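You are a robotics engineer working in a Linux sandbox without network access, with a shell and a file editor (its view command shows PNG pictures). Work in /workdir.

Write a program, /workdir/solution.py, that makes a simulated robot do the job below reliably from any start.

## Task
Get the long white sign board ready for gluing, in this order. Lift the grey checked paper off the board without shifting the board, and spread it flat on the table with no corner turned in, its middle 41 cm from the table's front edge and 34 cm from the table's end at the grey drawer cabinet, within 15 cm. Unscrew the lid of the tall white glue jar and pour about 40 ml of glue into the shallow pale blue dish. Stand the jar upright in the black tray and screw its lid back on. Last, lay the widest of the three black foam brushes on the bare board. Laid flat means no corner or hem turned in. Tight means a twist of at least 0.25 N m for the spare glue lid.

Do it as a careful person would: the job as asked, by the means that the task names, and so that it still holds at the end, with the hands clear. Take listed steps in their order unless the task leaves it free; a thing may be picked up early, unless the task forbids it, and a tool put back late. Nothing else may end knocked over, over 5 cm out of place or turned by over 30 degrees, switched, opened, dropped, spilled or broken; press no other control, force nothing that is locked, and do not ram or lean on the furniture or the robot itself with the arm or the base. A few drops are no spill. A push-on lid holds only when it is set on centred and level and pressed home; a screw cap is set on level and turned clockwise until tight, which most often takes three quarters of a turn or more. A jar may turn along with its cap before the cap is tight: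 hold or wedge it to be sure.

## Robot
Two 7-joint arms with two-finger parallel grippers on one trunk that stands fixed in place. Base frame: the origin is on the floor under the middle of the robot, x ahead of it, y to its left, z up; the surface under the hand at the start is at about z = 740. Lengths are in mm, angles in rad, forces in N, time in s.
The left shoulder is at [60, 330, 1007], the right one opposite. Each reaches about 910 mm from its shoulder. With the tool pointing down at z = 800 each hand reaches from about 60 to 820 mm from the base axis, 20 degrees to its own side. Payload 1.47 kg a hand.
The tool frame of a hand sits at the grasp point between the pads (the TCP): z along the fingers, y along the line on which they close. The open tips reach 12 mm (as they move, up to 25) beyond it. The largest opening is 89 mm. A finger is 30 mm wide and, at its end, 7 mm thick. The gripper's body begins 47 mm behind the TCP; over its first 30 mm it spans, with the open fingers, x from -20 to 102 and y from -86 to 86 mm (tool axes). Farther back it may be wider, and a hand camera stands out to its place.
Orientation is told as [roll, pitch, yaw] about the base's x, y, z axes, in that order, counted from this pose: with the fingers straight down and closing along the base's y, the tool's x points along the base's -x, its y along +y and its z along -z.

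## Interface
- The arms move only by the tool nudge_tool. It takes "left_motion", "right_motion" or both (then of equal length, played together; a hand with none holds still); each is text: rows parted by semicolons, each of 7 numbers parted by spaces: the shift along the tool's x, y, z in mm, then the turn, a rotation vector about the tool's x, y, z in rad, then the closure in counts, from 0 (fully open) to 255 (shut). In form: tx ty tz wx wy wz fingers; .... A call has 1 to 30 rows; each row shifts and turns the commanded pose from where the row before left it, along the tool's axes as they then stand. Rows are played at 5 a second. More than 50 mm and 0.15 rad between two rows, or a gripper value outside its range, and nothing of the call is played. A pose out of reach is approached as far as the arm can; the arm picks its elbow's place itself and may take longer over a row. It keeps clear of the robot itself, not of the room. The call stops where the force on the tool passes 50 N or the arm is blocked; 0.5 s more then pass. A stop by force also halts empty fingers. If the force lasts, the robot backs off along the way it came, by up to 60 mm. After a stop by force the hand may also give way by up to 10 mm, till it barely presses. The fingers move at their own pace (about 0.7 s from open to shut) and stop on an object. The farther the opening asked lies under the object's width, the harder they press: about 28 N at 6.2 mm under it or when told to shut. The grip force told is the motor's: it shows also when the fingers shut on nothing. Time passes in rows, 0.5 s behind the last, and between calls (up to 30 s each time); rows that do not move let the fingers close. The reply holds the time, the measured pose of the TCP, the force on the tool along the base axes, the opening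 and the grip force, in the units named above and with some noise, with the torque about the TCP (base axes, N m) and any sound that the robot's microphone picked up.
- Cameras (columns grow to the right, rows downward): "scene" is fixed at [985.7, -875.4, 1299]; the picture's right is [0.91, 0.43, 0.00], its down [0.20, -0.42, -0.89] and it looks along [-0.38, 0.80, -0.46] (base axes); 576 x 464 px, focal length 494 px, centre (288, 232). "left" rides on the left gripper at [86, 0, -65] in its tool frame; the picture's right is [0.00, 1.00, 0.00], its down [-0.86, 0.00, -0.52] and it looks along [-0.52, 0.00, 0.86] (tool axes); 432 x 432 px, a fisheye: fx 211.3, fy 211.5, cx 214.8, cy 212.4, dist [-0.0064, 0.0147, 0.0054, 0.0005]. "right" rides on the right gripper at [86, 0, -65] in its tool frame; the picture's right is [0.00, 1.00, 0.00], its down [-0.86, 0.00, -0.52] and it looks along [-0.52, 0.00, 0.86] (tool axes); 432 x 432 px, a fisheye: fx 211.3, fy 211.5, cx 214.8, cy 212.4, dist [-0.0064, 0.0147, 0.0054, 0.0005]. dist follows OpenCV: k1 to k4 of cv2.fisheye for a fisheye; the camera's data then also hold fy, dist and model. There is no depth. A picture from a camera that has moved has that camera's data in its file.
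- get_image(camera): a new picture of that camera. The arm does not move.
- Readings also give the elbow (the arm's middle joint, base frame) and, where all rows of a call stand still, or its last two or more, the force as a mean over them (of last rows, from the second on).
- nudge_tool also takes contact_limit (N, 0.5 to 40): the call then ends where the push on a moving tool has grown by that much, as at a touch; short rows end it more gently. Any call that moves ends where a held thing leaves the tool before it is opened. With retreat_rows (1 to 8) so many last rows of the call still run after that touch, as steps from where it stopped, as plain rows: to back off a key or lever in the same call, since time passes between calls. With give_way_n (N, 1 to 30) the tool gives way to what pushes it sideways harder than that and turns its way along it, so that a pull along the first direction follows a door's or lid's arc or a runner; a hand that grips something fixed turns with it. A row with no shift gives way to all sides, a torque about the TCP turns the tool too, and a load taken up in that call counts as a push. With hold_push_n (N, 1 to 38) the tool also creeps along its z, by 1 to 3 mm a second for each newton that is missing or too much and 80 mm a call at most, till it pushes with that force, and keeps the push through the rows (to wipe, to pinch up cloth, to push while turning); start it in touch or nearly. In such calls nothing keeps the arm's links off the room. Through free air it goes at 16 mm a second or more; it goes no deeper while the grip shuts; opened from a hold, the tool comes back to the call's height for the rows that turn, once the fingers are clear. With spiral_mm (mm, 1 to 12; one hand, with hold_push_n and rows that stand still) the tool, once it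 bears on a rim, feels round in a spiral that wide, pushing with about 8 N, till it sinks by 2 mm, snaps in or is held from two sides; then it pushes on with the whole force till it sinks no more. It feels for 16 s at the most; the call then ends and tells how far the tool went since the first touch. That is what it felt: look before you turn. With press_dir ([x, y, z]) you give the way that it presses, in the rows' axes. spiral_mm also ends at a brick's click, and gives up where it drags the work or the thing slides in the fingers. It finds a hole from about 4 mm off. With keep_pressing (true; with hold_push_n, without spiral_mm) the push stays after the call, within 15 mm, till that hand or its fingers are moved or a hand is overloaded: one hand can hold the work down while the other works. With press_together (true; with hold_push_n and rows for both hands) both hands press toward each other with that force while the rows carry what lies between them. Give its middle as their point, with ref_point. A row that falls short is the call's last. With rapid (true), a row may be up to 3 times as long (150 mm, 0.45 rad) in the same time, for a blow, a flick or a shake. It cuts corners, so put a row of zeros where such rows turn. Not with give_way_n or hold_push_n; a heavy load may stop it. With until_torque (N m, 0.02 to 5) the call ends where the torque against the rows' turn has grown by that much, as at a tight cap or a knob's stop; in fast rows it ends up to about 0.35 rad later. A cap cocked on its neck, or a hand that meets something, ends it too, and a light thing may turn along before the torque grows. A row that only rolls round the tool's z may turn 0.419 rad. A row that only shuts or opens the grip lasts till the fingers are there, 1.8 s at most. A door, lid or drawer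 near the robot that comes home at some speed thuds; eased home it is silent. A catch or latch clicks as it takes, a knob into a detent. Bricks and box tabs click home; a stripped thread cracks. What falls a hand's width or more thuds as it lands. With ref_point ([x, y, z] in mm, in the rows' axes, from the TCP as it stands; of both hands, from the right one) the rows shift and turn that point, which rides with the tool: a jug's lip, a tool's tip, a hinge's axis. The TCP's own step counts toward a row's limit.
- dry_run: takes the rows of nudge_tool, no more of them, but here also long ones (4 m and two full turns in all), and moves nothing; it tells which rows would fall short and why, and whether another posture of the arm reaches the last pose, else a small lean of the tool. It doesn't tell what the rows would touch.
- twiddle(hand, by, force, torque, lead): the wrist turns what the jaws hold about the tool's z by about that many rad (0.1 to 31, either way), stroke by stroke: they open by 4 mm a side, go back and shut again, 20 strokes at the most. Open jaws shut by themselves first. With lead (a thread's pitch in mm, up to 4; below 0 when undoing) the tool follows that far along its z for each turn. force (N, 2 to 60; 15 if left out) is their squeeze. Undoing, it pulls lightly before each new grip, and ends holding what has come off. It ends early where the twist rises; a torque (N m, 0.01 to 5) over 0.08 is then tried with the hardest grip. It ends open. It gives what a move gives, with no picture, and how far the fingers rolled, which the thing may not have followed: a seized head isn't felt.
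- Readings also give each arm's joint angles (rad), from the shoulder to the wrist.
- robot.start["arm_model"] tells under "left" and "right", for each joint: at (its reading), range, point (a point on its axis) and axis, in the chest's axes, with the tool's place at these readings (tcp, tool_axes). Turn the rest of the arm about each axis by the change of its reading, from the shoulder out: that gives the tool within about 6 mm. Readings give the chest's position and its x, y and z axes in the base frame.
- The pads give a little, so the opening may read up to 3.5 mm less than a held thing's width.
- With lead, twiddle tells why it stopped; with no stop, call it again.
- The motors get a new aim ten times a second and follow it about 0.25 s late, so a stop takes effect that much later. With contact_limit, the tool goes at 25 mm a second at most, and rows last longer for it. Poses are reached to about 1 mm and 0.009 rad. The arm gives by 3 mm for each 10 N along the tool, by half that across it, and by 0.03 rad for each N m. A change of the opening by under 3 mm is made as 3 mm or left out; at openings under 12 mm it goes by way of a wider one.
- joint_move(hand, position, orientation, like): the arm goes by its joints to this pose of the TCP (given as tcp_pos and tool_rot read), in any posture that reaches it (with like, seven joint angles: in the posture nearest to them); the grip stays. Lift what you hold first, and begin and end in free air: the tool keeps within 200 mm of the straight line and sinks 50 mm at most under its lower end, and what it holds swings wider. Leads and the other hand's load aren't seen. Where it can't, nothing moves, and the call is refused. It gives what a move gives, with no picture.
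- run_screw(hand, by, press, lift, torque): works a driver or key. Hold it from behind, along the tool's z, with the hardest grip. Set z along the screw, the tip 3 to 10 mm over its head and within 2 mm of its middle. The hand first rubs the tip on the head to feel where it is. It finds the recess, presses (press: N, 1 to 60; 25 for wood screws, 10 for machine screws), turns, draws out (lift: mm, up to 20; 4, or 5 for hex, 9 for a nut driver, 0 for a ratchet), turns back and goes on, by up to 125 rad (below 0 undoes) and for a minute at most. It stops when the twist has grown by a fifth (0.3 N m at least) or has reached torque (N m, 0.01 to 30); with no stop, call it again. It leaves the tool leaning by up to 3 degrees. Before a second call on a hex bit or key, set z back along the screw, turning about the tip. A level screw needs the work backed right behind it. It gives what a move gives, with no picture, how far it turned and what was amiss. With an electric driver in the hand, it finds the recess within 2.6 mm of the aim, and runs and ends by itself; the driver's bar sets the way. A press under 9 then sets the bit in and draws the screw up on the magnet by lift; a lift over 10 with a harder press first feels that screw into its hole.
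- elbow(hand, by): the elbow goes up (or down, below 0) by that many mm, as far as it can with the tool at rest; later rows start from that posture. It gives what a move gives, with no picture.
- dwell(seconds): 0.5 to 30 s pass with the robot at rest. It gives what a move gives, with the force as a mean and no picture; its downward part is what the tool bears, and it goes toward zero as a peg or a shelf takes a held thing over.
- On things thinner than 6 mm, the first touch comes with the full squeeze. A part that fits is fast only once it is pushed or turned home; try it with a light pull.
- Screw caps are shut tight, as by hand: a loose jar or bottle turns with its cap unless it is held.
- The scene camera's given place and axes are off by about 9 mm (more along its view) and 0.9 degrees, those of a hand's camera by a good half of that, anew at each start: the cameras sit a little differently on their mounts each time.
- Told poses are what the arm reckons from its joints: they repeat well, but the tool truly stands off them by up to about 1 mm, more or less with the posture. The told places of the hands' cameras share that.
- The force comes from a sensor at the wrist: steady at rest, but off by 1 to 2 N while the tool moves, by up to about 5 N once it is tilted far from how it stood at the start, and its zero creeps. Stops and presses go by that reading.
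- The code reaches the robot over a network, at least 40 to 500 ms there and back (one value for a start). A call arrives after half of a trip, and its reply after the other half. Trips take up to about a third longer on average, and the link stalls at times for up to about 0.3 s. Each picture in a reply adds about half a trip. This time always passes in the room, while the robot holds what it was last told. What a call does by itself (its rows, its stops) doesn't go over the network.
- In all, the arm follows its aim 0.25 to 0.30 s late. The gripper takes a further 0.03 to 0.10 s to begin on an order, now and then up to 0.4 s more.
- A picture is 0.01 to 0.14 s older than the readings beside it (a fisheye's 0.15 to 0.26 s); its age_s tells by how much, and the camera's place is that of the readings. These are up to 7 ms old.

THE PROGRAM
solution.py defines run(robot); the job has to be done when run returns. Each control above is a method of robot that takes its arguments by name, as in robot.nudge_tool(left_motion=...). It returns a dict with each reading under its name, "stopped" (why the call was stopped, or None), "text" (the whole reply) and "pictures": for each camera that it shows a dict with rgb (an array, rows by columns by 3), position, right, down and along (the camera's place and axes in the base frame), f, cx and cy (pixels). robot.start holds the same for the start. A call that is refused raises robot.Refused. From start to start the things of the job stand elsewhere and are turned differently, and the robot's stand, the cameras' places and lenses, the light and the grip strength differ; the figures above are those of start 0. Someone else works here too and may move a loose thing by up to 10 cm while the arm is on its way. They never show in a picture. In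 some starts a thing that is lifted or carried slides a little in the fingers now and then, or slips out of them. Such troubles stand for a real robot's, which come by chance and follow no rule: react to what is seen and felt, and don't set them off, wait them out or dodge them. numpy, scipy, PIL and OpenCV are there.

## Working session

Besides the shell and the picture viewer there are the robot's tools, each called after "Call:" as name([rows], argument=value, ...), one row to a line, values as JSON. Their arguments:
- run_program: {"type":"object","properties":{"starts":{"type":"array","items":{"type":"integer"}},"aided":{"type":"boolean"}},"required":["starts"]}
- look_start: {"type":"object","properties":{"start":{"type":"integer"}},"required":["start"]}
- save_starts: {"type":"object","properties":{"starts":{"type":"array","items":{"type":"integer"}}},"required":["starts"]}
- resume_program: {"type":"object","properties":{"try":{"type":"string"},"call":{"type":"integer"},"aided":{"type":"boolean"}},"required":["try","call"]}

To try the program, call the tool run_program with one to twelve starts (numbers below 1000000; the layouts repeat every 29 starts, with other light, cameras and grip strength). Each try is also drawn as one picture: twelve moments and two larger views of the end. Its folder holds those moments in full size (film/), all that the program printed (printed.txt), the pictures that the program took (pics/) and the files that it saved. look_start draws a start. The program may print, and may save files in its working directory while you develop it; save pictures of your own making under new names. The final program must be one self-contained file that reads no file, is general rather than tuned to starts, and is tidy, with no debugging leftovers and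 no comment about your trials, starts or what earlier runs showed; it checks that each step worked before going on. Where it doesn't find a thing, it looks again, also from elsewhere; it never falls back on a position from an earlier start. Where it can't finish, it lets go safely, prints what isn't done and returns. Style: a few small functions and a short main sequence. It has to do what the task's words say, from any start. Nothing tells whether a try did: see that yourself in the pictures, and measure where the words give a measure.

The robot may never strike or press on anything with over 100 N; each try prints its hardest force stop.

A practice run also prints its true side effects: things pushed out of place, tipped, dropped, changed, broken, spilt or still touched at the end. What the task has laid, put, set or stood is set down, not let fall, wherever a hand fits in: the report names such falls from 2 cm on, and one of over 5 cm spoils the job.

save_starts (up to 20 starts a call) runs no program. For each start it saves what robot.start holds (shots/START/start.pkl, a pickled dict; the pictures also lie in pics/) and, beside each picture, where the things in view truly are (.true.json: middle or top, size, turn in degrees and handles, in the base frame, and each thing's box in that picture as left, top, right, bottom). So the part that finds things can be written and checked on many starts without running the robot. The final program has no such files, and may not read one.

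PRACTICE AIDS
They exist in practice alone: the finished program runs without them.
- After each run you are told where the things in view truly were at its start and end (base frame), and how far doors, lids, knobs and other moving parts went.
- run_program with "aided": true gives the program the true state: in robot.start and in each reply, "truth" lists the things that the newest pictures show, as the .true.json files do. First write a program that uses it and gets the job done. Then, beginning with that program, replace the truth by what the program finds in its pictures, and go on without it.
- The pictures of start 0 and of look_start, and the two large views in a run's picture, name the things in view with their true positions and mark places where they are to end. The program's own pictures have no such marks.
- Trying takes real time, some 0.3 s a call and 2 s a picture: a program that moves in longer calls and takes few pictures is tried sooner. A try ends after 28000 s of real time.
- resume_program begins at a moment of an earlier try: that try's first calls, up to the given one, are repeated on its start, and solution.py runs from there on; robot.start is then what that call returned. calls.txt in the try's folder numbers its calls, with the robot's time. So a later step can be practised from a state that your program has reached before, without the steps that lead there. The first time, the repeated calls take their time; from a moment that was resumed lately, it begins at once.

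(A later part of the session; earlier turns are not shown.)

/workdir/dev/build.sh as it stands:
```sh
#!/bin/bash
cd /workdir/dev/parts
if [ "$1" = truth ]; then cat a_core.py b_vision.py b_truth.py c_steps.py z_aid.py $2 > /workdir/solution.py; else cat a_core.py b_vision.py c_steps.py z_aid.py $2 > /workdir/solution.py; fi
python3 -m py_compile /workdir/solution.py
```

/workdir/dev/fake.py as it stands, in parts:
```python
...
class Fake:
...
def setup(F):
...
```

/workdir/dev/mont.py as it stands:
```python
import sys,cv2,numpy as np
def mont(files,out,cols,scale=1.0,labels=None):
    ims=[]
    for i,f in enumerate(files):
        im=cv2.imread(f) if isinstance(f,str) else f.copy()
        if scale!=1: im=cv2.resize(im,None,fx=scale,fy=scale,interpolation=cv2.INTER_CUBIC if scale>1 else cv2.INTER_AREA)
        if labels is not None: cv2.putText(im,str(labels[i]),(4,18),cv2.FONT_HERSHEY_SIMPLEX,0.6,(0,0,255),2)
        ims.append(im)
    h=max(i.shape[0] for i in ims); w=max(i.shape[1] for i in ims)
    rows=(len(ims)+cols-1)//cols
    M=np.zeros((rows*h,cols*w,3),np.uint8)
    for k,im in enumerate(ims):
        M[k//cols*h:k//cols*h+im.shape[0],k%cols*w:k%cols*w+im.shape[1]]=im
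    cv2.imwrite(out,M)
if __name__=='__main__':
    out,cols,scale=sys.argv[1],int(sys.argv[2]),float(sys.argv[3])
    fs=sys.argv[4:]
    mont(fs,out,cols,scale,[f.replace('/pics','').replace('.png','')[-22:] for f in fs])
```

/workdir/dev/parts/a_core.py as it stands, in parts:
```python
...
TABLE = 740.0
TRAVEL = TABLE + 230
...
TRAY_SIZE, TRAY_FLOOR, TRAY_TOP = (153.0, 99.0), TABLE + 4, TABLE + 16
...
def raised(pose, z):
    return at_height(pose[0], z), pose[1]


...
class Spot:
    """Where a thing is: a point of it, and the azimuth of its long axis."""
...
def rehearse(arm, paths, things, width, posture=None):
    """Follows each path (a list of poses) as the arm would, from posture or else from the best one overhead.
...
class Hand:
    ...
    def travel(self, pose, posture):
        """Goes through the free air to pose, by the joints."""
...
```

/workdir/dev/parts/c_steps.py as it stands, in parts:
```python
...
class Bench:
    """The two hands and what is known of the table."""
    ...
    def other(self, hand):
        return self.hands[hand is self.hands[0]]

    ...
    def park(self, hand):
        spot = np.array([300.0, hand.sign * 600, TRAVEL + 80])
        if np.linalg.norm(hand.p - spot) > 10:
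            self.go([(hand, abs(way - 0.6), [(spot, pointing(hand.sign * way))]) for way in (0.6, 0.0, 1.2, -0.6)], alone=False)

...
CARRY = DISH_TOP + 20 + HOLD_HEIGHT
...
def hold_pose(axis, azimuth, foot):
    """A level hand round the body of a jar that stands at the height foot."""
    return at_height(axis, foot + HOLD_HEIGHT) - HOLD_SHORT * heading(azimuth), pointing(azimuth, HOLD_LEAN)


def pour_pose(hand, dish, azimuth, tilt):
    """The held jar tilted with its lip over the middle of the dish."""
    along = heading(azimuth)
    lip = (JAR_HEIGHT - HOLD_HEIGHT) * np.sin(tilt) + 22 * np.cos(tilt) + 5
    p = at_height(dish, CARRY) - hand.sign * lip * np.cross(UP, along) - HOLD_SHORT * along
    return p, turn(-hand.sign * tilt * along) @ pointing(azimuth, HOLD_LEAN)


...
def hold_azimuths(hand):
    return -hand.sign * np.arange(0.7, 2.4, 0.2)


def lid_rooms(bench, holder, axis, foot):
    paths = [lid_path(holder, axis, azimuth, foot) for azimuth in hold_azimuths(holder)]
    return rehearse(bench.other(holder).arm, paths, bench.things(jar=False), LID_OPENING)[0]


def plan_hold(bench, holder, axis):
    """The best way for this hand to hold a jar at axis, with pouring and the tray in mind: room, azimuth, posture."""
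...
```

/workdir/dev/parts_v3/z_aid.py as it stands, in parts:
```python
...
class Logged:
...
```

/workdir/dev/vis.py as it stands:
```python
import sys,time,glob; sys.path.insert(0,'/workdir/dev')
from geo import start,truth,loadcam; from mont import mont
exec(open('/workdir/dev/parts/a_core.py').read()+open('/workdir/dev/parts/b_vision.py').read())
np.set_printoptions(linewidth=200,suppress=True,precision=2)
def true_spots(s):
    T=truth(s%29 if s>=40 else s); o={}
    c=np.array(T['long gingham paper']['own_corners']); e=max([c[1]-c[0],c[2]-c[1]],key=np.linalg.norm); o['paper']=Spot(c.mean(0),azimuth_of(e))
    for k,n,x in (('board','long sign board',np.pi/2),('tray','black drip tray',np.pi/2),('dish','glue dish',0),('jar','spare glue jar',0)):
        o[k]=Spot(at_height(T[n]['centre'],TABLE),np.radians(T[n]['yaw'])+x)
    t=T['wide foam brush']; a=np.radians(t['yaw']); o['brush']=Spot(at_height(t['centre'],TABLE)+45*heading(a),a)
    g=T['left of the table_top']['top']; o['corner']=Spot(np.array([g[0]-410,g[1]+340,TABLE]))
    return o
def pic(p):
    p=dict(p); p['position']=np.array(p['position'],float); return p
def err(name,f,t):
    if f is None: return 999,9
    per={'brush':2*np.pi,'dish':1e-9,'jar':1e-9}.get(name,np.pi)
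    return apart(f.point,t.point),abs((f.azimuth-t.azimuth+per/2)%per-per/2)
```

Call:
run_program(starts=[40,45,60,49], aided=true)

```text
start 40: the program ran to its end; ended at 238 s after 113 calls; force stops 0; side effects: none; picture: runs/023_start40/film.png
truly, at the start (base frame, mm): long gingham paper middle [779.0, -177.0, 745.0], its own corners [[659.0, -73.0, 745.0], [626.0, -219.0, 745.0], [899.0, -281.0, 745.0], [932.0, -135.0, 745.0]], 100% lying open; left of the table top [635.0, 170.0, 740.0], turned -90.0 degrees; spare glue jar middle [440.0, -385.0, 788.0], turned -48.0 degrees; glue dish middle [480.0, -60.0, 757.0], turned -90.0 degrees; black drip tray top [289.0, -6.0, 743.0], turned -131.0 degrees; wide foam brush middle [464.0, -270.0, 746.0], turned -150.0 degrees; long sign board middle [865.0, -192.0, 742.0], turned -99.0 degrees; spare glue lid middle [440.0, -385.0, 832.0], turned -48.0 degrees; wide foam brush head middle [395.0, -309.0, 747.0]; black drip tray middle [288.0, -5.0, 748.0], turned -131.0 degrees; house-shaped wooden box middle [643.0, -439.0, 758.0], turned -130.0 degrees; red house plaque middle [639.0, -443.0, 749.0], turned -130.0 degrees
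truly, at the end (base frame, mm): long gingham paper middle [615.0, 188.0, 745.0], its own corners [[475.0, 259.0, 743.0], [475.0, 125.0, 755.0], [753.0, 110.0, 740.0], [755.0, 260.0, 740.0]], 99% lying open; left of the table top [635.0, 170.0, 740.0], turned -90.0 degrees; spare glue jar middle [441.0, -203.0, 788.0], turned -48.0 degrees; glue dish middle [480.0, -60.0, 757.0], turned -90.0 degrees; black drip tray top [289.0, -6.0, 743.0], turned -131.0 degrees; wide foam brush middle [464.0, -270.0, 746.0], turned -150.0 degrees; long sign board middle [865.0, -192.0, 742.0], turned -99.0 degrees; wide foam brush head middle [395.0, -309.0, 747.0]
.8 #18 glance right paper(+0.8 -8.9) 0.83
  45.1 #22 paper lifted right 1.5 [ 0.  0. -1.]
  67.8 #31 glance left paper(-1.0 +2.3) 0.85
  67.8 #31 hold plan left 0.33 -1.3 [ 1.39  0.8  -0.47  1.4   2.56  0.56 -2.34] [0. 0. 0.]
  88.1 #34 glance right jar(+0.4 -8.8) 0.83
  91.8 #36 glance right jar(+8.7 -3.7) 0.77
  91.8 #36 calibrated [6.12 7.1  0.  ] jar(+0.3 +0.5)
 100.1 #40 glance left jar(-108.2 -117.4) 0.3
 100.1 #40 TROUBLE take_jar the jar is not where it was
 109.6 #45 glance right jar(+1.7 +1.8) 0.73
 109.6 #45 hold plan right 0.43 0.9 [-1.17 -0.77  0.97  2.95  2.08  1.69 -2.3 ] [  0. 180.   0.]
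 127.0 #48 glance right jar(+0.7 -0.5) 0.81
 129.9 #50 glance right jar(+0.2 +0.6) 0.79
 129.9 #50 calibrated [7.08 6.49 0.  ] jar(-0.5 -0.4)
 152.9 #61 glance left jar(+3.6 +2.6) 0.71
 155.8 #63 glance left jar(-1.5 +4.9) 0.47
 155.8 #63 calibrated [-2.64 -4.6   0.  ] jar(-0.8 -0.4)
 158.8 #64 TROUBLE take_jar it found no way there; nothing moved
 162.1 #67 glance right jar(-0.8 -0.5) 0.6
 162.1 #67 hold plan right 0.43 0.9 [-1.17 -0.78  0.97  2.96  2.07  1.69 -2.3 ] [0. 0. 0.]
 171.0 #72 glance left jar(-0.4 -0.5) 0.76
 173.8 #74 glance left jar(+0.4 +0.0) 0.71
 173.8 #74 calibrated [-1.73 -4.56  0.  ] jar(-0.4 +0.4)
 176.9 #75 TROUBLE take_jar it found no way there; nothing moved
 181.2 #78 glance right jar(+0.0 -0.9) 0.6
 181.2 #78 hold plan right 0.43 0.9 [-1.18 -0.77  0.97  2.95  2.07  1.69 -2.3 ] [0. 0. 0.]
 191.4 #83 glance left jar(-0.6 +0.4) 0.5
 194.3 #85 glance left jar(+0.0 +0.6) 0.7
 194.3 #85 calibrated [-1.11 -4.32  0.  ] jar(-0.4 +1.1)
 198.2 #86 TROUBLE take_jar it found no way there; nothing moved
 201.5 #89 glance right jar(+0.2 -0.3) 0.6
 201.5 #89 hold plan right 0.43 0.9 [-1.17 -0.77  0.97  2.95  2.08  1.69 -2.3 ] [0. 0. 0.]
 211.1 #94 glance left jar(-0.4 +0.9) 0.8
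 213.9 #96 glance left jar(-1.1 +1.8) 0.68
 213.9 #96 calibrated [-1.21 -5.36  0.  ] jar(-1.4 +0.8)
 217.8 #97 TROUBLE take_jar it found no way there; nothing moved
 221.8 #100 glance right jar(-0.2 -0.1) 0.62
 221.8 #100 hold plan right 0.43 0.9 [-1.17 -0.77  0.97  2.95  2.08  1.69 -2.3 ] [0. 0. 0.]
 232.1 #105 glance left jar(-1.3 +0.6) 0.78
 234.9 #107 glance left jar(-1.8 -0.1) 0.5
 234.9 #107 calibrated [-2.   -5.09  0.  ] jar(-1.0 -0.1)
 238.1 #108 TROUBLE take_jar it found no way there; nothing moved
Not done (it found no way there; nothing moved): hold the jar, unscrew the lid, pour the glue, stand the jar in the tray, screw the lid on, lay the brush on the board.

start 45: the program ran to its end; ended at 194 s after 82 calls; force stops 0; side effects: none; picture: runs/023_start45/film.png
truly, at the start (base frame, mm): long gingham paper middle [853.0, 40.0, 745.0], its own corners [[937.0, 175.0, 745.0], [787.0, 184.0, 745.0], [769.0, -95.0, 745.0], [919.0, -104.0, 745.0]], 100% lying open; left of the table top [635.0, 170.0, 740.0], turned -90.0 degrees; spare glue jar middle [289.0, -322.0, 788.0], turned -108.0 degrees; glue dish middle [480.0, -60.0, 757.0], turned -90.0 degrees; black drip tray top [286.0, -149.0, 743.0], turned 102.0 degrees; wide foam brush middle [465.0, -290.0, 746.0], turned -163.0 degrees; long sign board middle [852.0, -47.0, 742.0], turned 180.0 degrees; spare glue lid middle [289.0, -322.0, 832.0], turned -108.0 degrees; wide foam brush head middle [390.0, -313.0, 747.0]; black drip tray middle [287.0, -149.0, 748.0], turned 102.0 degrees; house-shaped wooden box middle [643.0, -439.0, 758.0], turned -130.0 degrees; red house plaque middle [639.0, -443.0, 749.0], turned -130.0 degrees; black candle holder middle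 [737.0, -430.0, 799.0], turned -90.0 degrees; masking tape roll middle [818.0, -412.0, 849.0], turned -55.0 degrees; round foam dauber head middle [802.0, -422.0, 804.0]
truly, at the end (base frame, mm): long gingham paper middle [625.0, 183.0, 743.0], its own corners [[704.0, 319.0, 740.0], [554.0, 321.0, 740.0], [542.0, 53.0, 747.0], [691.0, 41.0, 740.0]], 100% lying open; left of the table top [635.0, 170.0, 740.0], turned -90.0 degrees; spare glue jar middle [366.0, -242.0, 788.0], turned -158.0 degrees; glue dish middle [480.0, -60.0, 757.0], turned -90.0 degrees; black drip tray top [286.0, -149.0, 743.0], turned 102.0 degrees; wide foam brush middle [465.0, -290.0, 746.0], turned -163.0 degrees; long sign board middle [852.0, -47.0, 742.0], turned 180.0 degrees; spare glue lid middle [350.0, -601.0, 747.0], turned -88.0 degrees; wide foam brush head middle [390.0, -313.0, 747.0]
truly, parts that move: brayer roller turns from 0 (shut) to 360 (open) degrees: -0.3 at the start, -0.3 to -0.3 on the way, -0.3 at the end
  19.1 #12 survey [0.96 0.81 0.82 0.69 0.96 0.94] corner@(217 511) paper(+0.8 -2.3) tray(+1.0 -0.2) dish(-0.4 -4.7) jar(-2.8 -2.8) brush(-2.2 -5.4)
  34.3 #16 glance left paper(-0.8 -5.3) 0.81
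  38.5 #19 glance left paper(+1.5 -10.7) 0.81
   call 23 nudge_tool MOVED long gingham paper [846.  36. 749.] -> [849.  37. 806.] tilt None in hand [26. -2. 44.] -> [12. -1. 80.]
  51.2 #24 paper lifted left 1.4 [ 0.48 -0.02 -0.88]
   call 25 nudge_tool MOVED long gingham paper [850.  36. 811.] -> [623. 173. 747.] tilt None in hand [12. -1. 80.] -> [24. -2. 53.]
  68.9 #31 glance left paper(-2.6 -9.2) 0.84
  68.9 #31 hold plan left 0.51 -1.5 [ 1.59  0.39 -0.47  1.99  2.58  0.74 -2.59] [0. 0. 0.]
  75.0 #34 glance right jar(-4.1 -3.1) 0.86
  78.8 #36 glance right jar(+1.6 -4.8) 0.87
  78.8 #36 calibrated [-1.74  5.47  0.  ] jar(+0.1 +0.7)
  88.4 #40 glance left jar(-1.5 +5.9) 0.49
  97.1 #44 jar held 54.7 [ 1.48  0.78 -0.37  1.96  2.77  1.06 -2.74]
 100.7 #46 glance right jar(-0.0 -0.3) 0.87
 112.5 #53 pull 50.4 [ 1.03 -0.86 -4.36] 850.1
 117.0 #54 pull 50.8 [ 0.68 -0.86 -3.91] 850.6
 121.5 #55 pull 50.4 [ 1.15 -1.14 -4.15] 850.8
 126.1 #56 pull 49.7 [ 0.85 -0.65 -3.72] 851.1
 130.6 #57 pull 50.0 [ 0.99 -0.85 -4.35] 851.3
 135.2 #58 pull 50.8 [ 0.89 -0.78 -3.9 ] 851.7
 139.7 #59 pull 50.8 [ 1.21 -0.53 -3.7 ] 851.9
 144.2 #60 pull 50.4 [ 0.11 -0.15 -0.14] 853.4
   call 64 nudge_tool STOP stopped in row 14 (left hand): the held thing left the tool; the commanded pose is now the measured one
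   call 64 nudge_tool MOVED spare glue jar [ 289. -322.  788.] -> [ 366. -242.  788.] tilt 0 in hand [-9.  1. 12.] -> [-55.  -0.  56.]
 153.4 #64 TROUBLE pour stopped in row 14 (left hand): the held thing left the tool; the commanded pose is now the measured one
 158.5 #66 TROUBLE pour the jar is not between the fingers
 160.9 #68 TROUBLE pour the jar is not between the fingers
 163.2 #70 TROUBLE pour the jar is not between the fingers
 165.5 #72 TROUBLE pour the jar is not between the fingers
 167.8 #74 TROUBLE pour the jar is not between the fingers
Not done (the jar is not between the fingers): pour the glue, stand the jar in the tray, screw the lid on, lay the brush on the board.

start 60: the program ran to its end; ended at 207 s after 112 calls; force stops 0; side effects: none; picture: runs/023_start60/film.png
truly, at the start (base frame, mm): long gingham paper middle [761.0, -10.0, 745.0], its own corners [[670.0, 120.0, 745.0], [602.0, -15.0, 745.0], [853.0, -140.0, 745.0], [920.0, -6.0, 745.0]], 100% lying open; left of the table top [635.0, 270.0, 740.0], turned -90.0 degrees; spare glue jar middle [410.0, -292.0, 788.0], turned -97.0 degrees; glue dish middle [480.0, 40.0, 757.0], turned -90.0 degrees; black drip tray top [286.0, 20.0, 743.0], turned 3.0 degrees; wide foam brush middle [446.0, -445.0, 746.0], turned 100.0 degrees; long sign board middle [841.0, -45.0, 742.0], turned -113.0 degrees; spare glue lid middle [410.0, -292.0, 832.0], turned -97.0 degrees; black drip tray middle [286.0, 18.0, 748.0], turned 3.0 degrees; wide foam brush head middle [432.0, -368.0, 747.0]; house-shaped wooden box middle [643.0, -339.0, 758.0], turned -130.0 degrees; red house plaque middle [639.0, -343.0, 749.0], turned -130.0 degrees
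truly, at the end (base frame, mm): long gingham paper middle [620.0, 295.0, 751.0], its own corners [[474.0, 335.0, 745.0], [486.0, 223.0, 742.0], [765.0, 234.0, 740.0], [749.0, 384.0, 740.0]], 94% lying open; left of the table top [635.0, 270.0, 740.0], turned -90.0 degrees; spare glue jar middle [459.0, -217.0, 788.0], turned -97.0 degrees; glue dish middle [480.0, 40.0, 757.0], turned -90.0 degrees; black drip tray top [286.0, 20.0, 743.0], turned 3.0 degrees; wide foam brush middle [446.0, -445.0, 746.0], turned 100.0 degrees; long sign board middle [841.0, -45.0, 742.0], turned -113.0 degrees; wide foam brush head middle [432.0, -368.0, 747.0]; blue rag middle [589.0, 516.0, 743.0], its own corners [[507.0, 586.0, 743.0], [519.0, 439.0, 743.0], [665.0, 447.0, 746.0], [655.0, 594.0, 743.0]], 100% lying open
 left paper(+7.1 -0.2) 0.83
  34.4 #19 glance left paper(+2.2 +9.0) 0.78
  51.7 #24 paper lifted left 1.4 [ 0.  0. -1.]
  67.8 #32 glance left paper(+8.8 +1.3) 0.86
  67.8 #32 hold plan right 0.52 0.7 [-1.   -0.86  0.99  3.01  2.34  1.46 -2.19] [45.   77.94  0.  ]
  79.3 #35 glance right jar(+2.8 -2.1) 0.74
  82.1 #37 glance right jar(+3.3 +1.2) 0.77
  82.1 #37 calibrated [3.05 0.82 0.  ] jar(+0.4 +0.0)
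 105.3 #48 glance left jar(+2.8 +0.0) 0.77
 108.2 #50 glance left jar(+2.1 +2.1) 0.77
 108.2 #50 calibrated [ 0.61 -2.03  0.  ] jar(+0.7 +0.4)
 112.1 #51 TROUBLE take_jar it found no way there; nothing moved
 115.2 #54 glance right jar(+0.2 +0.6) 0.54
 115.2 #54 hold plan right 0.52 0.7 [-1.   -0.86  0.99  3.01  2.33  1.46 -2.19] [0. 0. 0.]
 123.4 #59 glance left jar(+0.9 +1.4) 0.73
 127.0 #61 glance left jar(+0.5 +0.6) 0.79
 127.0 #61 calibrated [-0.19 -1.67  0.  ] jar(+1.4 +0.6)
 130.8 #62 TROUBLE take_jar it found no way there; nothing moved
 133.9 #65 glance right jar(+0.5 +0.8) 0.5
 133.9 #65 hold plan right 0.52 0.7 [-1.   -0.86  0.99  3.01  2.33  1.46 -2.2 ] [0. 0. 0.]
 142.8 #70 glance left jar(+1.2 -0.5) 0.74
 145.5 #72 glance left jar(+1.6 +0.5) 0.78
 145.5 #72 calibrated [ 0.66 -2.26  0.  ] jar(+0.6 +0.3)
 149.3 #73 TROUBLE take_jar it found no way there; nothing moved
 152.5 #76 glance right jar(+0.4 +0.5) 0.5
 152.5 #76 hold plan right 0.52 0.7 [-1.   -0.86  0.99  3.01  2.33  1.46 -2.2 ] [0. 0. 0.]
 162.1 #81 glance left jar(+0.5 +0.7) 0.74
 164.9 #83 glance left jar(+0.5 -0.2) 0.78
 164.9 #83 calibrated [ 0.09 -1.57  0.  ] jar(+1.3 +0.2)
 168.7 #84 TROUBLE take_jar it found no way there; nothing moved
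 171.9 #87 glance right jar(+0.5 +0.2) 0.49
 171.9 #87 hold plan right 0.52 0.7 [-1.   -0.86  0.99  3.01  2.33  1.46 -2.2 ] [0. 0. 0.]
 181.1 #92 glance left jar(+1.3 -0.1) 0.76
 183.9 #94 glance left jar(+1.5 +0.5) 0.77
 183.9 #94 calibrated [ 0.57 -1.93  0.  ] jar(+0.9 +0.4)
 187.6 #95 TROUBLE take_jar it found no way there; nothing moved
 190.8 #98 glance right jar(+0.2 -0.1) 0.52
 190.8 #98 hold plan right 0.52 0.7 [-1.01 -0.86  0.99  3.01  2.33  1.46 -2.2 ] [0. 0. 0.]
 200.3 #103 glance left jar(+1.1 +0.2) 0.74
 203.0 #105 glance left jar(+1.1 +0.4) 0.76
 203.0 #105 calibrated [ 0.77 -2.09  0.  ] jar(+0.9 +0.4)
 206.8 #106 TROUBLE take_jar it found no way there; nothing moved
Not done (it found no way there; nothing moved): hold the jar, unscrew the lid, pour the glue, stand the jar in the tray, screw the lid on, lay the brush on the board.

start 49: the program ran to its end; ended at 129 s after 58 calls; force stops 0; side effects: none; picture: runs/023_start49/film.png
truly, at the start (base frame, mm): long gingham paper middle [822.0, -191.0, 745.0], its own corners [[710.0, -304.0, 745.0], [854.0, -346.0, 745.0], [933.0, -78.0, 745.0], [789.0, -35.0, 745.0]], 100% lying open; left of the table top [635.0, 120.0, 740.0], turned -90.0 degrees; spare glue jar middle [276.0, -87.0, 788.0], turned 174.0 degrees; glue dish middle [480.0, -110.0, 757.0], turned -90.0 degrees; black drip tray top [443.0, -380.0, 743.0], turned 162.0 degrees; wide foam brush middle [261.0, -430.0, 745.0], turned 144.0 degrees; long sign board middle [842.0, -106.0, 742.0], turned -13.0 degrees; black drip tray middle [443.0, -379.0, 748.0], turned 162.0 degrees; house-shaped wooden box middle [643.0, -489.0, 758.0], turned -130.0 degrees; red house plaque middle [639.0, -493.0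, 749.0], turned -130.0 degrees; black candle holder middle [737.0, -480.0, 799.0], turned -90.0 degrees; spare glue lid middle [276.0, -87.0, 832.0], turned 174.0 degrees; masking tape roll middle [818.0, -461.0, 849.0], turned -55.0 degrees; round foam dauber head middle [802.0, -472.0, 804.0]; short foam dauber head middle [817.0, -442.0, 793.0]; mesh pen cup middle [818.0, -461.0, 792.0], turned -90.0 degrees
truly, at the end (base frame, mm): long gingham paper middle [822.0, -191.0, 745.0], its own corners [[710.0, -304.0, 745.0], [854.0, -346.0, 745.0], [933.0, -78.0, 745.0], [789.0, -35.0, 745.0]], 100% lying open; left of the table top [635.0, 120.0, 740.0], turned -90.0 degrees; spare glue jar middle [276.0, -87.0, 788.0], turned 174.0 degrees; glue dish middle [480.0, -110.0, 757.0], turned -90.0 degrees; black drip tray top [443.0, -380.0, 743.0], turned 162.0 degrees; wide foam brush middle [261.0, -431.0, 745.0], turned 144.0 degrees; long sign board middle [842.0, -106.0, 742.0], turned -13.0 degrees; wide foam brush head middle [197.0, -385.0, 746.0]; black drip tray middle [443.0, -379.0, 748.0], turned 162.0 degrees
  23.4 #12 survey [0.93 0.82 0.96 0.65 1.21 0.89] corner@(217 475) paper(-2.0 -1.6) tray(+0.6 -5.8) dish(-2.7 -1.7) jar(-5.2 +6.4) brush(-10.2 -2.5)
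  39.5 #16 glance right paper(+0.1 +0.5) 0.75
  48.1 #21 glance right paper(+1.1 -18.4) 0.74
  48.1 #21 TROUBLE move_paper the paper is not where it was
  55.8 #25 glance right paper(-0.2 +1.0) 0.76
  62.8 #28 glance right paper(+1.7 -18.1) 0.74
  62.8 #28 TROUBLE move_paper the paper is not where it was
  71.4 #32 glance right paper(+0.2 +1.1) 0.75
  77.7 #35 glance right paper(+2.1 -17.8) 0.74
  77.7 #35 TROUBLE move_paper the paper is not where it was
  86.2 #39 glance right paper(+0.5 +1.1) 0.75
  93.3 #42 glance right paper(+1.4 -18.5) 0.75
  93.3 #42 TROUBLE move_paper the paper is not where it was
 101.1 #46 glance right paper(-0.3 +1.0) 0.76
 107.5 #49 glance right paper(+1.4 -18.0) 0.74
 107.5 #49 TROUBLE move_paper the paper is not where it was
 115.1 #53 glance right paper(+0.1 +1.1) 0.75
 122.3 #56 glance right paper(+1.3 -18.1) 0.75
 122.3 #56 TROUBLE move_paper the paper is not where it was
Not done (the paper is not where it was): spread the paper on the table, hold the jar, unscrew the lid, pour the glue, stand the jar in the tray, screw the lid on, lay the brush on the board.
```

View /workdir/runs/023_start60/film.png

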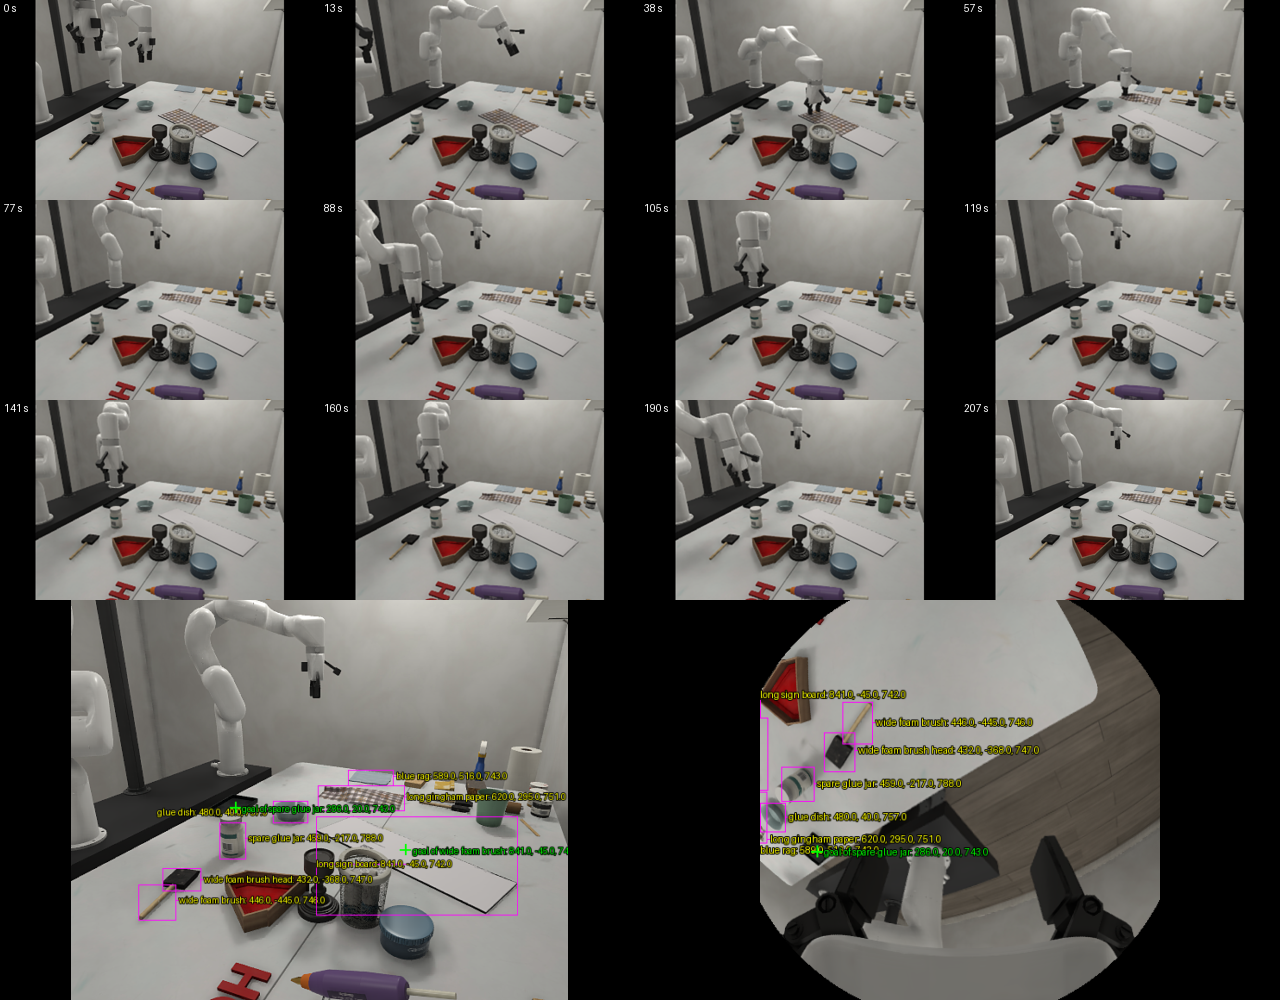

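```bash
cd /workdir; ls runs/023_start45 runs/023_start45/pics | head -80; sed -n 58,68p runs/023_start45/calls.txt | cut -c1-400; head -8 runs/023_start40/printed.txt;  head -8 runs/023_start60/printed.txt
```

```text
runs/023_start45:
calls.txt
film
film.png
pics
printed.txt
solution.py

runs/023_start45/pics:
000_left.json
000_left.png
000_right.json
000_right.png
000_scene.json
000_scene.png
002_right.json
002_right.png
005_left.json
005_left.png
007_right.json
007_right.png
010_right.json
010_right.png
012_left.json
012_left.png
015_left.json
015_left.png
020_left.json
020_left.png
024_left.json
024_left.png
041_left.json
041_left.png
045_right.json
045_right.png
047_right.json
047_right.png
053_left.json
053_left.png
061_right.json
061_right.png
58 135.2 s nudge_tool
59 139.7 s nudge_tool
60 144.2 s nudge_tool
61 145.8 s nudge_tool
62 147.5 s nudge_tool
63 149.9 s joint_move
64 153.4 s nudge_tool
65 156.8 s nudge_tool
66 158.5 s nudge_tool
67 159.7 s nudge_tool
68 160.9 s nudge_tool
  15.3 #12 survey [0.92 0.88 0.86 0.6  1.09 0.93] corner@(217 523) paper(+7.2 -7.5) tray(-3.9 +3.1) dish(-0.7 -0.4) jar(+4.6 -5.8) brush(+0.7 -9.3)
  30.1 #15 glance right paper(+7.8 -8.1) 0.87
  33.8 #18 glance right paper(+0.8 -8.9) 0.83
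  45.1 #22 paper lifted right 1.5 [ 0.  0. -1.]
  67.8 #31 glance left paper(-1.0 +2.3) 0.85
  67.8 #31 hold plan left 0.33 -1.3 [ 1.39  0.8  -0.47  1.4   2.56  0.56 -2.34] [0. 0. 0.]
  88.1 #34 glance right jar(+0.4 -8.8) 0.83
  91.8 #36 glance right jar(+8.7 -3.7) 0.77
  15.8 #12 survey [0.98 0.76 0.91 0.85 1.22 0.94] corner@(223 613) paper(-15.7 +11.6) tray(+4.6 +1.0) dish(+5.7 -0.3) jar(+3.8 -2.0) brush(+3.3 +2.6)
  30.9 #16 glance left paper(+7.1 -0.2) 0.83
  34.4 #19 glance left paper(+2.2 +9.0) 0.78
  51.7 #24 paper lifted left 1.4 [ 0.  0. -1.]
  67.8 #32 glance left paper(+8.8 +1.3) 0.86
  67.8 #32 hold plan right 0.52 0.7 [-1.   -0.86  0.99  3.01  2.34  1.46 -2.19] [45.   77.94  0.  ]
  79.3 #35 glance right jar(+2.8 -2.1) 0.74
  82.1 #37 glance right jar(+3.3 +1.2) 0.77
```

```bash
cd /workdir; ls runs/023_start60/pics/*.png | head -14 | xargs -n1 basename | tr '\n' ' '; echo; ls runs/023_start40/pics/*.png | head -16 | xargs -n1 basename| tr '\n' ' '; echo; ls runs/023_start49/pics/*.png | head -14 | xargs -n1 basename| tr '\n' ' '
```

```text
000_left.png 000_right.png 000_scene.png 002_right.png 005_left.png 007_right.png 009_right.png 012_left.png 014_left.png 019_left.png 023_left.png 041_left.png 045_right.png 048_right.png 
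000_left.png 000_right.png 000_scene.png 002_right.png 005_left.png 007_right.png 009_right.png 012_left.png 014_left.png 018_right.png 022_right.png 039_left.png 043_right.png 046_right.png 051_left.png 057_right.png 
000_left.png 000_right.png 000_scene.png 002_right.png 005_left.png 007_right.png 010_right.png 012_left.png 015_left.png 020_right.png 026_right.png 031_right.png 035_right.png 040_right.png 
```

```bash
cd /workdir; python3 dev/mont.py v/a.png 3 1.0 runs/023_start60/pics/041_left.png runs/023_start40/pics/039_left.png runs/023_start45/pics/041_left.png runs/023_start40/pics/051_left.png runs/023_start45/pics/053_left.png runs/023_start49/pics/026_right.png runs/023_start60/pics/023_left.png runs/023_start40/pics/022_right.png runs/023_start45/pics/024_left.png
```

```text
(no output)
```

View /workdir/v/a.png

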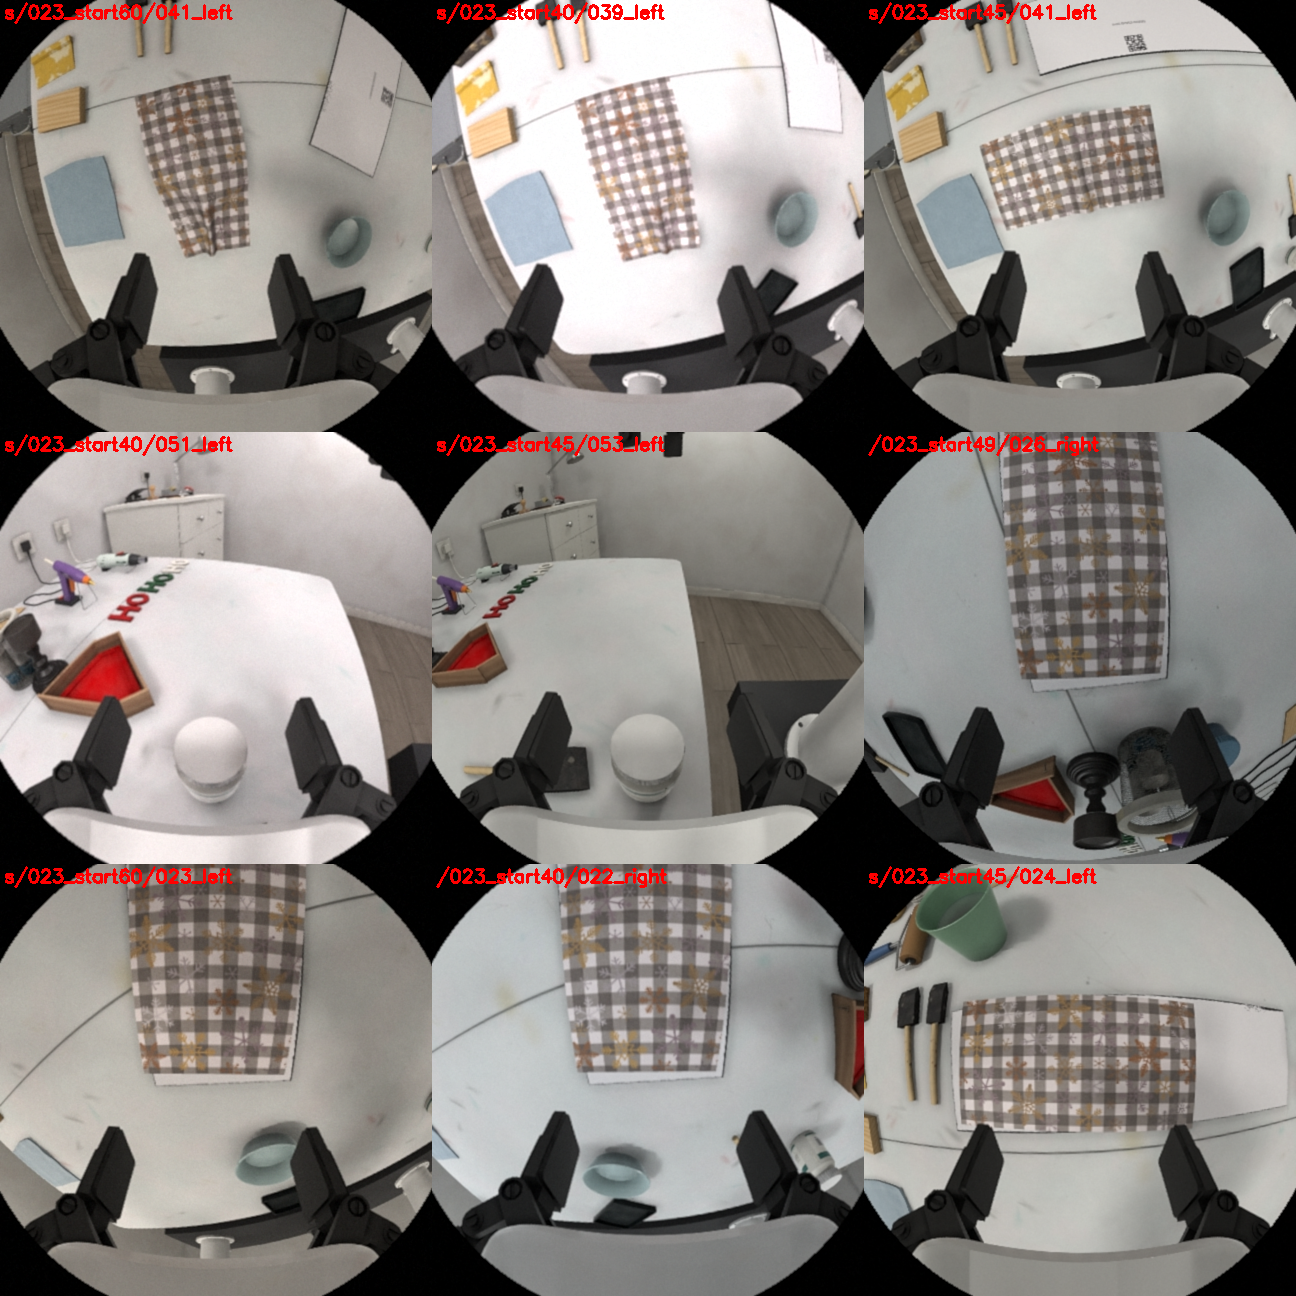

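```bash
cd /workdir/dev; cat > mkplans.py <<'EOF'
from fake import *
out=[]
for n in range(29):
    F=Fake(n); setup(F); b=Bench(Logged(F)); b.spots={k:Spot(v.point.copy(),v.azimuth) for k,v in F.W.items()}
    jar,dish,tray=(b.spots[k].point for k in('jar','dish','tray'))
    for h in b.hands:
        room,az,q=plan_hold(b,h,jar)
        if room>0.3: out.append((n,h.side,round(float(room),2),round(float(az),2),q.round(2).tolist(),jar.round().tolist(),dish.round().tolist(),tray.round().tolist()))
open('parts/plans.py','w').write('PLANS='+repr(out)+'\n')
for o in out: print(o[:5])
EOF
OMP_NUM_THREADS=1 python3 mkplans.py; grep -rn "dry_run" e*.py lib0.py | head -5; grep -rh "fall short\|would" ../runs/*/printed.txt | head -5 | cut -c1-400
```

```text
(0, 'left', 0.7, -1.3, [1.36, 0.52, -0.46, 1.82, 2.55, 0.71, -2.5])
(1, 'left', 0.33, -1.5, [1.32, 0.21, -0.51, 2.25, 2.25, 0.95, -2.53])
(1, 'right', 0.8, 1.5, [-1.45, -0.26, 1.03, 2.63, 1.3, 1.81, -2.6])
(3, 'left', 0.8, -1.7, [1.34, 0.02, -0.58, 2.47, 1.99, 1.07, -2.54])
(3, 'right', 0.48, 1.7, [-1.26, -0.44, 0.97, 2.73, 1.29, 1.97, -2.65])
(4, 'left', 0.5, -2.3, [0.51, 0.89, 0.09, 1.19, 1.27, 1.59, -2.09])
(4, 'right', 0.81, 1.5, [-1.32, 0.22, 1.0, 2.35, 1.14, 1.46, -2.44])
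(5, 'left', 0.87, -1.3, [1.27, 0.36, -0.47, 2.06, 2.44, 0.83, -2.53])
(5, 'right', 0.74, 1.5, [-1.34, 0.18, 1.01, 2.38, 1.16, 1.48, -2.46])
(6, 'left', 0.53, -1.7, [-0.47, 0.37, 1.03, 2.24, 1.57, 0.95, -2.46])
(6, 'right', 0.87, 1.7, [-1.03, 0.16, 1.03, 2.39, 1.27, 1.41, -2.46])
(7, 'left', 0.51, -1.5, [-1.2, -0.07, 1.09, 2.53, 1.47, 1.5, -2.5])
(7, 'right', 0.87, 1.5, [1.13, 0.18, -0.54, 2.3, 2.05, 1.09, -2.48])
(8, 'left', 0.61, -1.5, [1.61, 0.62, -0.47, 1.68, 2.6, 0.64, -2.47])
(9, 'right', 0.62, 1.9, [-0.91, 0.65, 0.86, 1.88, 0.77, 1.52, -2.24])
(10, 'left', 0.43, -1.3, [1.3, 0.39, -0.47, 2.01, 2.48, 0.8, -2.54])
(10, 'right', 0.39, 0.7, [-1.09, -0.89, 0.94, 3.04, 2.24, 1.57, -2.2])
(11, 'left', 0.35, -1.3, [1.39, 0.77, -0.47, 1.44, 2.57, 0.57, -2.36])
(12, 'left', 0.45, -1.5, [1.68, 0.72, -0.48, 1.52, 2.68, 0.54, -2.46])
(13, 'left', 0.87, -1.5, [-0.62, -0.55, 1.09, 2.78, 2.11, 1.5, -2.37])
(14, 'left', 0.7, -1.3, [-0.7, -0.68, 1.04, 2.87, 2.18, 1.54, -2.3])
(15, 'left', 0.56, -1.5, [1.54, 0.13, -0.49, 2.33, 2.5, 0.82, -2.68])
(15, 'right', 0.5, 1.5, [-1.61, -0.55, 0.9, 2.79, 1.09, 2.13, -2.79])
(16, 'left', 0.54, -1.5, [1.59, 0.39, -0.47, 2.0, 2.58, 0.74, -2.59])
(16, 'right', 0.36, 1.5, [-1.9, -0.18, 0.97, 2.57, 0.81, 1.99, -2.79])
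(17, 'left', 0.87, -1.7, [1.22, 0.82, -0.46, 1.4, 2.11, 1.01, -2.12])
(18, 'left', 0.87, -1.5, [1.41, 0.94, -0.46, 1.18, 2.37, 0.61, -2.14])
(19, 'left', 0.68, -1.5, [1.44, 0.47, -0.46, 1.9, 2.43, 0.81, -2.46])
(20, 'left', 0.87, -1.5, [-0.25, -0.6, 1.08, 2.82, 2.37, 1.29, -2.33])
(21, 'right', 0.33, 1.5, [-1.25, 0.23, 1.0, 2.34, 1.19, 1.41, -2.44])
(22, 'left', 0.58, -1.5, [1.23, 0.72, -0.45, 1.55, 2.25, 0.87, -2.23])
(23, 'right', 0.5, 0.7, [-0.77, -0.87, 1.02, 3.0, 2.5, 1.27, -2.17])
(24, 'left', 0.66, -1.3, [1.29, 0.46, -0.46, 1.92, 2.48, 0.78, -2.5])
(25, 'left', 0.5, -1.5, [1.21, -0.13, -0.59, 2.6, 2.02, 0.98, -2.6])
(25, 'right', 0.62, 1.7, [-1.07, -0.25, 1.07, 2.62, 1.49, 1.69, -2.53])
(26, 'left', 0.41, -1.5, [1.59, -0.0, -0.5, 2.46, 2.56, 0.79, -2.78])
(26, 'right', 0.39, 1.5, [0.15, -0.84, -0.89, 3.04, 0.69, 1.36, -2.21])
(27, 'left', 0.6, -1.5, [-0.82, -0.65, 1.02, 2.85, 1.93, 1.74, -2.38])
(28, 'left', 0.51, -1.3, [1.28, 0.38, -0.47, 2.02, 2.45, 0.81, -2.53])
(28, 'right', 0.37, 1.3, [-1.48, -0.06, 1.07, 2.53, 1.39, 1.55, -2.51])
e4.py:21:        print(a,robot.dry_run(right_motion='0 0 0 0 0 %.2f %d'%(a,H.grip))['text'])
== dry {'pictures': []} ['stopped', 'text', 'left hand would fall short', 'truth', 'pictures']
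left hand would fall short: row 1 (row 1: the arm is stretched; short by 342.0 mm and 0.0 rad; no clear posture reaches the last pose from here)
```

```bash
cd /workdir/dev; cat parts/plans.py > parts/x1.py; cat >> parts/x1.py <<'EOF'

def dry(hand, poses):
    p, rot, rows = hand.p, hand.rot, []
    for goal, grot in poses:
        rows.append("%.2f %.2f %.2f %.4f %.4f %.4f 100" % (*(rot.T @ (goal - p)), *Rotation.from_matrix(rot.T @ grot).as_rotvec())); p, rot = goal, grot
    r = hand.robot.dry_run(**{hand.side + "_motion": "; ".join(rows)})
    return {k: v for k, v in r.items() if k not in ("text", "truth", "pictures", "stopped")} or r["text"][:60]

def run(robot):
    robot = Logged(robot); b = Bench(robot)
    for h in b.hands: b.park(h)
    for n, side, room, az, q, jar, dish, tray in PLANS:
        if q[3] < 2.3 and side == "left" and n not in (4, 6, 11, 12, 18): continue
        h = b.hands[side == "right"]; jar, dish, tray = map(np.array, (jar, dish, tray))
        b.spots = dict(dish=Spot(dish)); b.park(b.other(h))
        take = hold_pose(jar, az, TABLE)
        azs = hold_azimuths(h); rooms = np.minimum(lid_rooms(b, h, tray, TRAY_FLOOR), rehearse(h.arm, [[hold_pose(tray, a, TRAY_FLOOR)] for a in azs], [], 56)[0])
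        last = azs[np.argmax(rooms - 0.02 * abs(azs - az))]
        try:
            b.park(h)
            h.travel(raised(take, TRAVEL), np.array(q))
        except (Trouble, robot.Refused) as e:
            print(n, side, az, q, "REFUSED", str(e)[:100]); continue
        stand = hold_pose(tray, last, TRAY_FLOOR)
        print(n, side, az, round(last, 1), q, h.joints.round(2).tolist(), dry(h, [take, raised(take, CARRY), *[pour_pose(h, dish, (az + last) / 2, t) for t in (0, 0.8, 1.7, 0.8, 0)], raised(stand, CARRY), stand]))
EOF
bash build.sh dev x1.py
```

```text
(no output)
```

Call:
run_program(starts=[0], aided=true)

```text
start 0: the program ran to its end; ended at 214 s after 83 calls; force stops 0; side effects: none; picture: runs/024_start0/film.png
truly, at the start (base frame, mm): long gingham paper middle [736.0, -119.0, 745.0], its own corners [[588.0, -60.0, 745.0], [605.0, -209.0, 745.0], [884.0, -177.0, 745.0], [867.0, -28.0, 745.0]], 100% lying open; left of the table top [635.0, 170.0, 740.0], turned -90.0 degrees; spare glue jar middle [439.0, -299.0, 788.0], turned 153.0 degrees; glue dish middle [480.0, -60.0, 757.0], turned -90.0 degrees; black drip tray top [342.0, -46.0, 743.0], turned -18.0 degrees; wide foam brush middle [422.0, -481.0, 746.0], turned 18.0 degrees; long sign board middle [822.0, -104.0, 742.0], turned -80.0 degrees; spare glue lid middle [439.0, -299.0, 832.0], turned 153.0 degrees; black drip tray middle [342.0, -48.0, 748.0], turned -18.0 degrees; wide foam brush head middle [497.0, -457.0, 747.0]; house-shaped wooden box middle [643.0, -439.0, 758.0], turned -130.0 degrees; red house plaque middle [639.0, -443.0, 749.0], turned -130.0 degrees; black candle holder middle [737.0, -430.0, 799.0], turned -90.0 degrees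; masking tape roll middle [818.0, -412.0, 849.0], turned -55.0 degrees; blue rag middle [589.0, 416.0, 743.0], its own corners [[507.0, 486.0, 743.0], [519.0, 339.0, 743.0], [665.0, 347.0, 746.0], [654.0, 494.0, 743.0]], 100% lying open
truly, at the end (base frame, mm): long gingham paper middle [736.0, -119.0, 745.0], its own corners [[588.0, -60.0, 745.0], [605.0, -209.0, 745.0], [884.0, -177.0, 745.0], [867.0, -28.0, 745.0]], 100% lying open; left of the table top [635.0, 170.0, 740.0], turned -90.0 degrees; spare glue jar middle [439.0, -299.0, 788.0], turned 153.0 degrees; glue dish middle [480.0, -60.0, 757.0], turned -90.0 degrees; black drip tray top [342.0, -46.0, 743.0], turned -18.0 degrees; wide foam brush middle [422.0, -481.0, 746.0], turned 18.0 degrees; long sign board middle [822.0, -104.0, 742.0], turned -80.0 degrees; spare glue lid middle [439.0, -299.0, 832.0], turned 153.0 degrees; black drip tray middle [342.0, -48.0, 748.0], turned -18.0 degrees; wide foam brush head middle [497.0, -457.0, 747.0]; house-shaped wooden box middle [643.0, -439.0, 758.0], turned -130.0 degrees; red house plaque middle [639.0, -443.0, 749.0], turned -130.0 degrees; black candle holder middle [737.0, -430.0, 799.0], turned -90.0 degrees; masking tape roll middle [818.0, -412.0, 849.0], turned -55.0 degrees; round foam dauber head middle [802.0, -422.0, 804.0]; short foam dauber head middle [817.0, -392.0, 793.0]
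 right 1.9 1.7 [-0.91, 0.65, 0.86, 1.88, 0.77, 1.52, -2.24] [-0.89, 0.64, 0.84, 1.88, 0.78, 1.53, -2.25] {'every row is in reach': ''}
10 right 0.7 [-1.09, -0.89, 0.94, 3.04, 2.24, 1.57, -2.2] REFUSED it found no way there; nothing moved
11 left -1.3 -1.5 [1.39, 0.77, -0.47, 1.44, 2.57, 0.57, -2.36] [1.39, 0.77, -0.46, 1.44, 2.57, 0.56, -2.37] {'every row is in reach': ''}
12 left -1.5 [1.68, 0.72, -0.48, 1.52, 2.68, 0.54, -2.46] REFUSED it found no way there; nothing moved
13 left -1.5 -1.5 [-0.62, -0.55, 1.09, 2.78, 2.11, 1.5, -2.37] [-0.57, -0.51, 1.05, 2.78, 2.1, 1.47, -2.38] {'every row is in reach': ''}
14 left -1.3 -1.5 [-0.7, -0.68, 1.04, 2.87, 2.18, 1.54, -2.3] [-0.66, -0.64, 1.0, 2.87, 2.16, 1.5, -2.33] {'every row is in reach': ''}
15 left -1.5 -1.5 [1.54, 0.13, -0.49, 2.33, 2.5, 0.82, -2.68] [1.43, 0.13, -0.38, 2.32, 2.5, 0.81, -2.7] {'every row is in reach': ''}
15 right 1.5 1.5 [-1.61, -0.55, 0.9, 2.79, 1.09, 2.13, -2.79] [-1.5, -0.5, 0.8, 2.8, 1.08, 2.07, -2.76] {'every row is in reach': ''}
16 right 1.5 1.5 [-1.9, -0.18, 0.97, 2.57, 0.81, 1.99, -2.79] [-1.77, -0.16, 0.85, 2.58, 0.8, 1.97, -2.77] {'every row is in reach': ''}
18 left -1.5 -1.7 [1.41, 0.94, -0.46, 1.18, 2.37, 0.61, -2.14] [1.39, 0.93, -0.42, 1.18, 2.35, 0.6, -2.15] {'every row is in reach': ''}
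20 left -1.5 -1.5 [-0.25, -0.6, 1.08, 2.82, 2.37, 1.29, -2.33] [-0.24, -0.59, 1.07, 2.82, 2.36, 1.28, -2.33] {'every row is in reach': ''}
21 right 1.5 1.7 [-1.25, 0.23, 1.0, 2.34, 1.19, 1.41, -2.44] [-1.21, 0.21, 0.96, 2.34, 1.2, 1.42, -2.44] {'every row is in reach': ''}
23 right 0.7 [-0.77, -0.87, 1.02, 3.0, 2.5, 1.27, -2.17] REFUSED it found no way there; nothing moved
25 left -1.5 -1.5 [1.21, -0.13, -0.59, 2.6, 2.02, 0.98, -2.6] [1.14, -0.12, -0.53, 2.6, 2.02, 1.0, -2.59] {'every row is in reach': ''}
25 right 1.7 1.5 [-1.07, -0.25, 1.07, 2.62, 1.49, 1.69, -2.53] [-0.98, -0.21, 0.99, 2.62, 1.47, 1.65, -2.53] {'every row is in reach': ''}
26 left -1.5 -1.7 [1.59, -0.0, -0.5, 2.46, 2.56, 0.79, -2.78] [1.28, 0.0, -0.19, 2.46, 2.57, 0.79, -2.79] {'every row is in reach': ''}
26 right 1.5 1.7 [0.15, -0.84, -0.89, 3.04, 0.69, 1.36, -2.21] [0.16, -0.85, -0.89, 3.05, 0.69, 1.36, -2.22] {'every row is in reach': ''}
27 left -1.5 -1.5 [-0.82, -0.65, 1.02, 2.85, 1.93, 1.74, -2.38] [-0.77, -0.59, 0.98, 2.84, 1.91, 1.69, -2.4] {'every row is in reach': ''}
28 right 1.3 1.5 [-1.48, -0.06, 1.07, 2.53, 1.39, 1.55, -2.51] [-1.28, -0.05, 0.88, 2.53, 1.38, 1.54, -2.51] {'every row is in reach': ''}
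```

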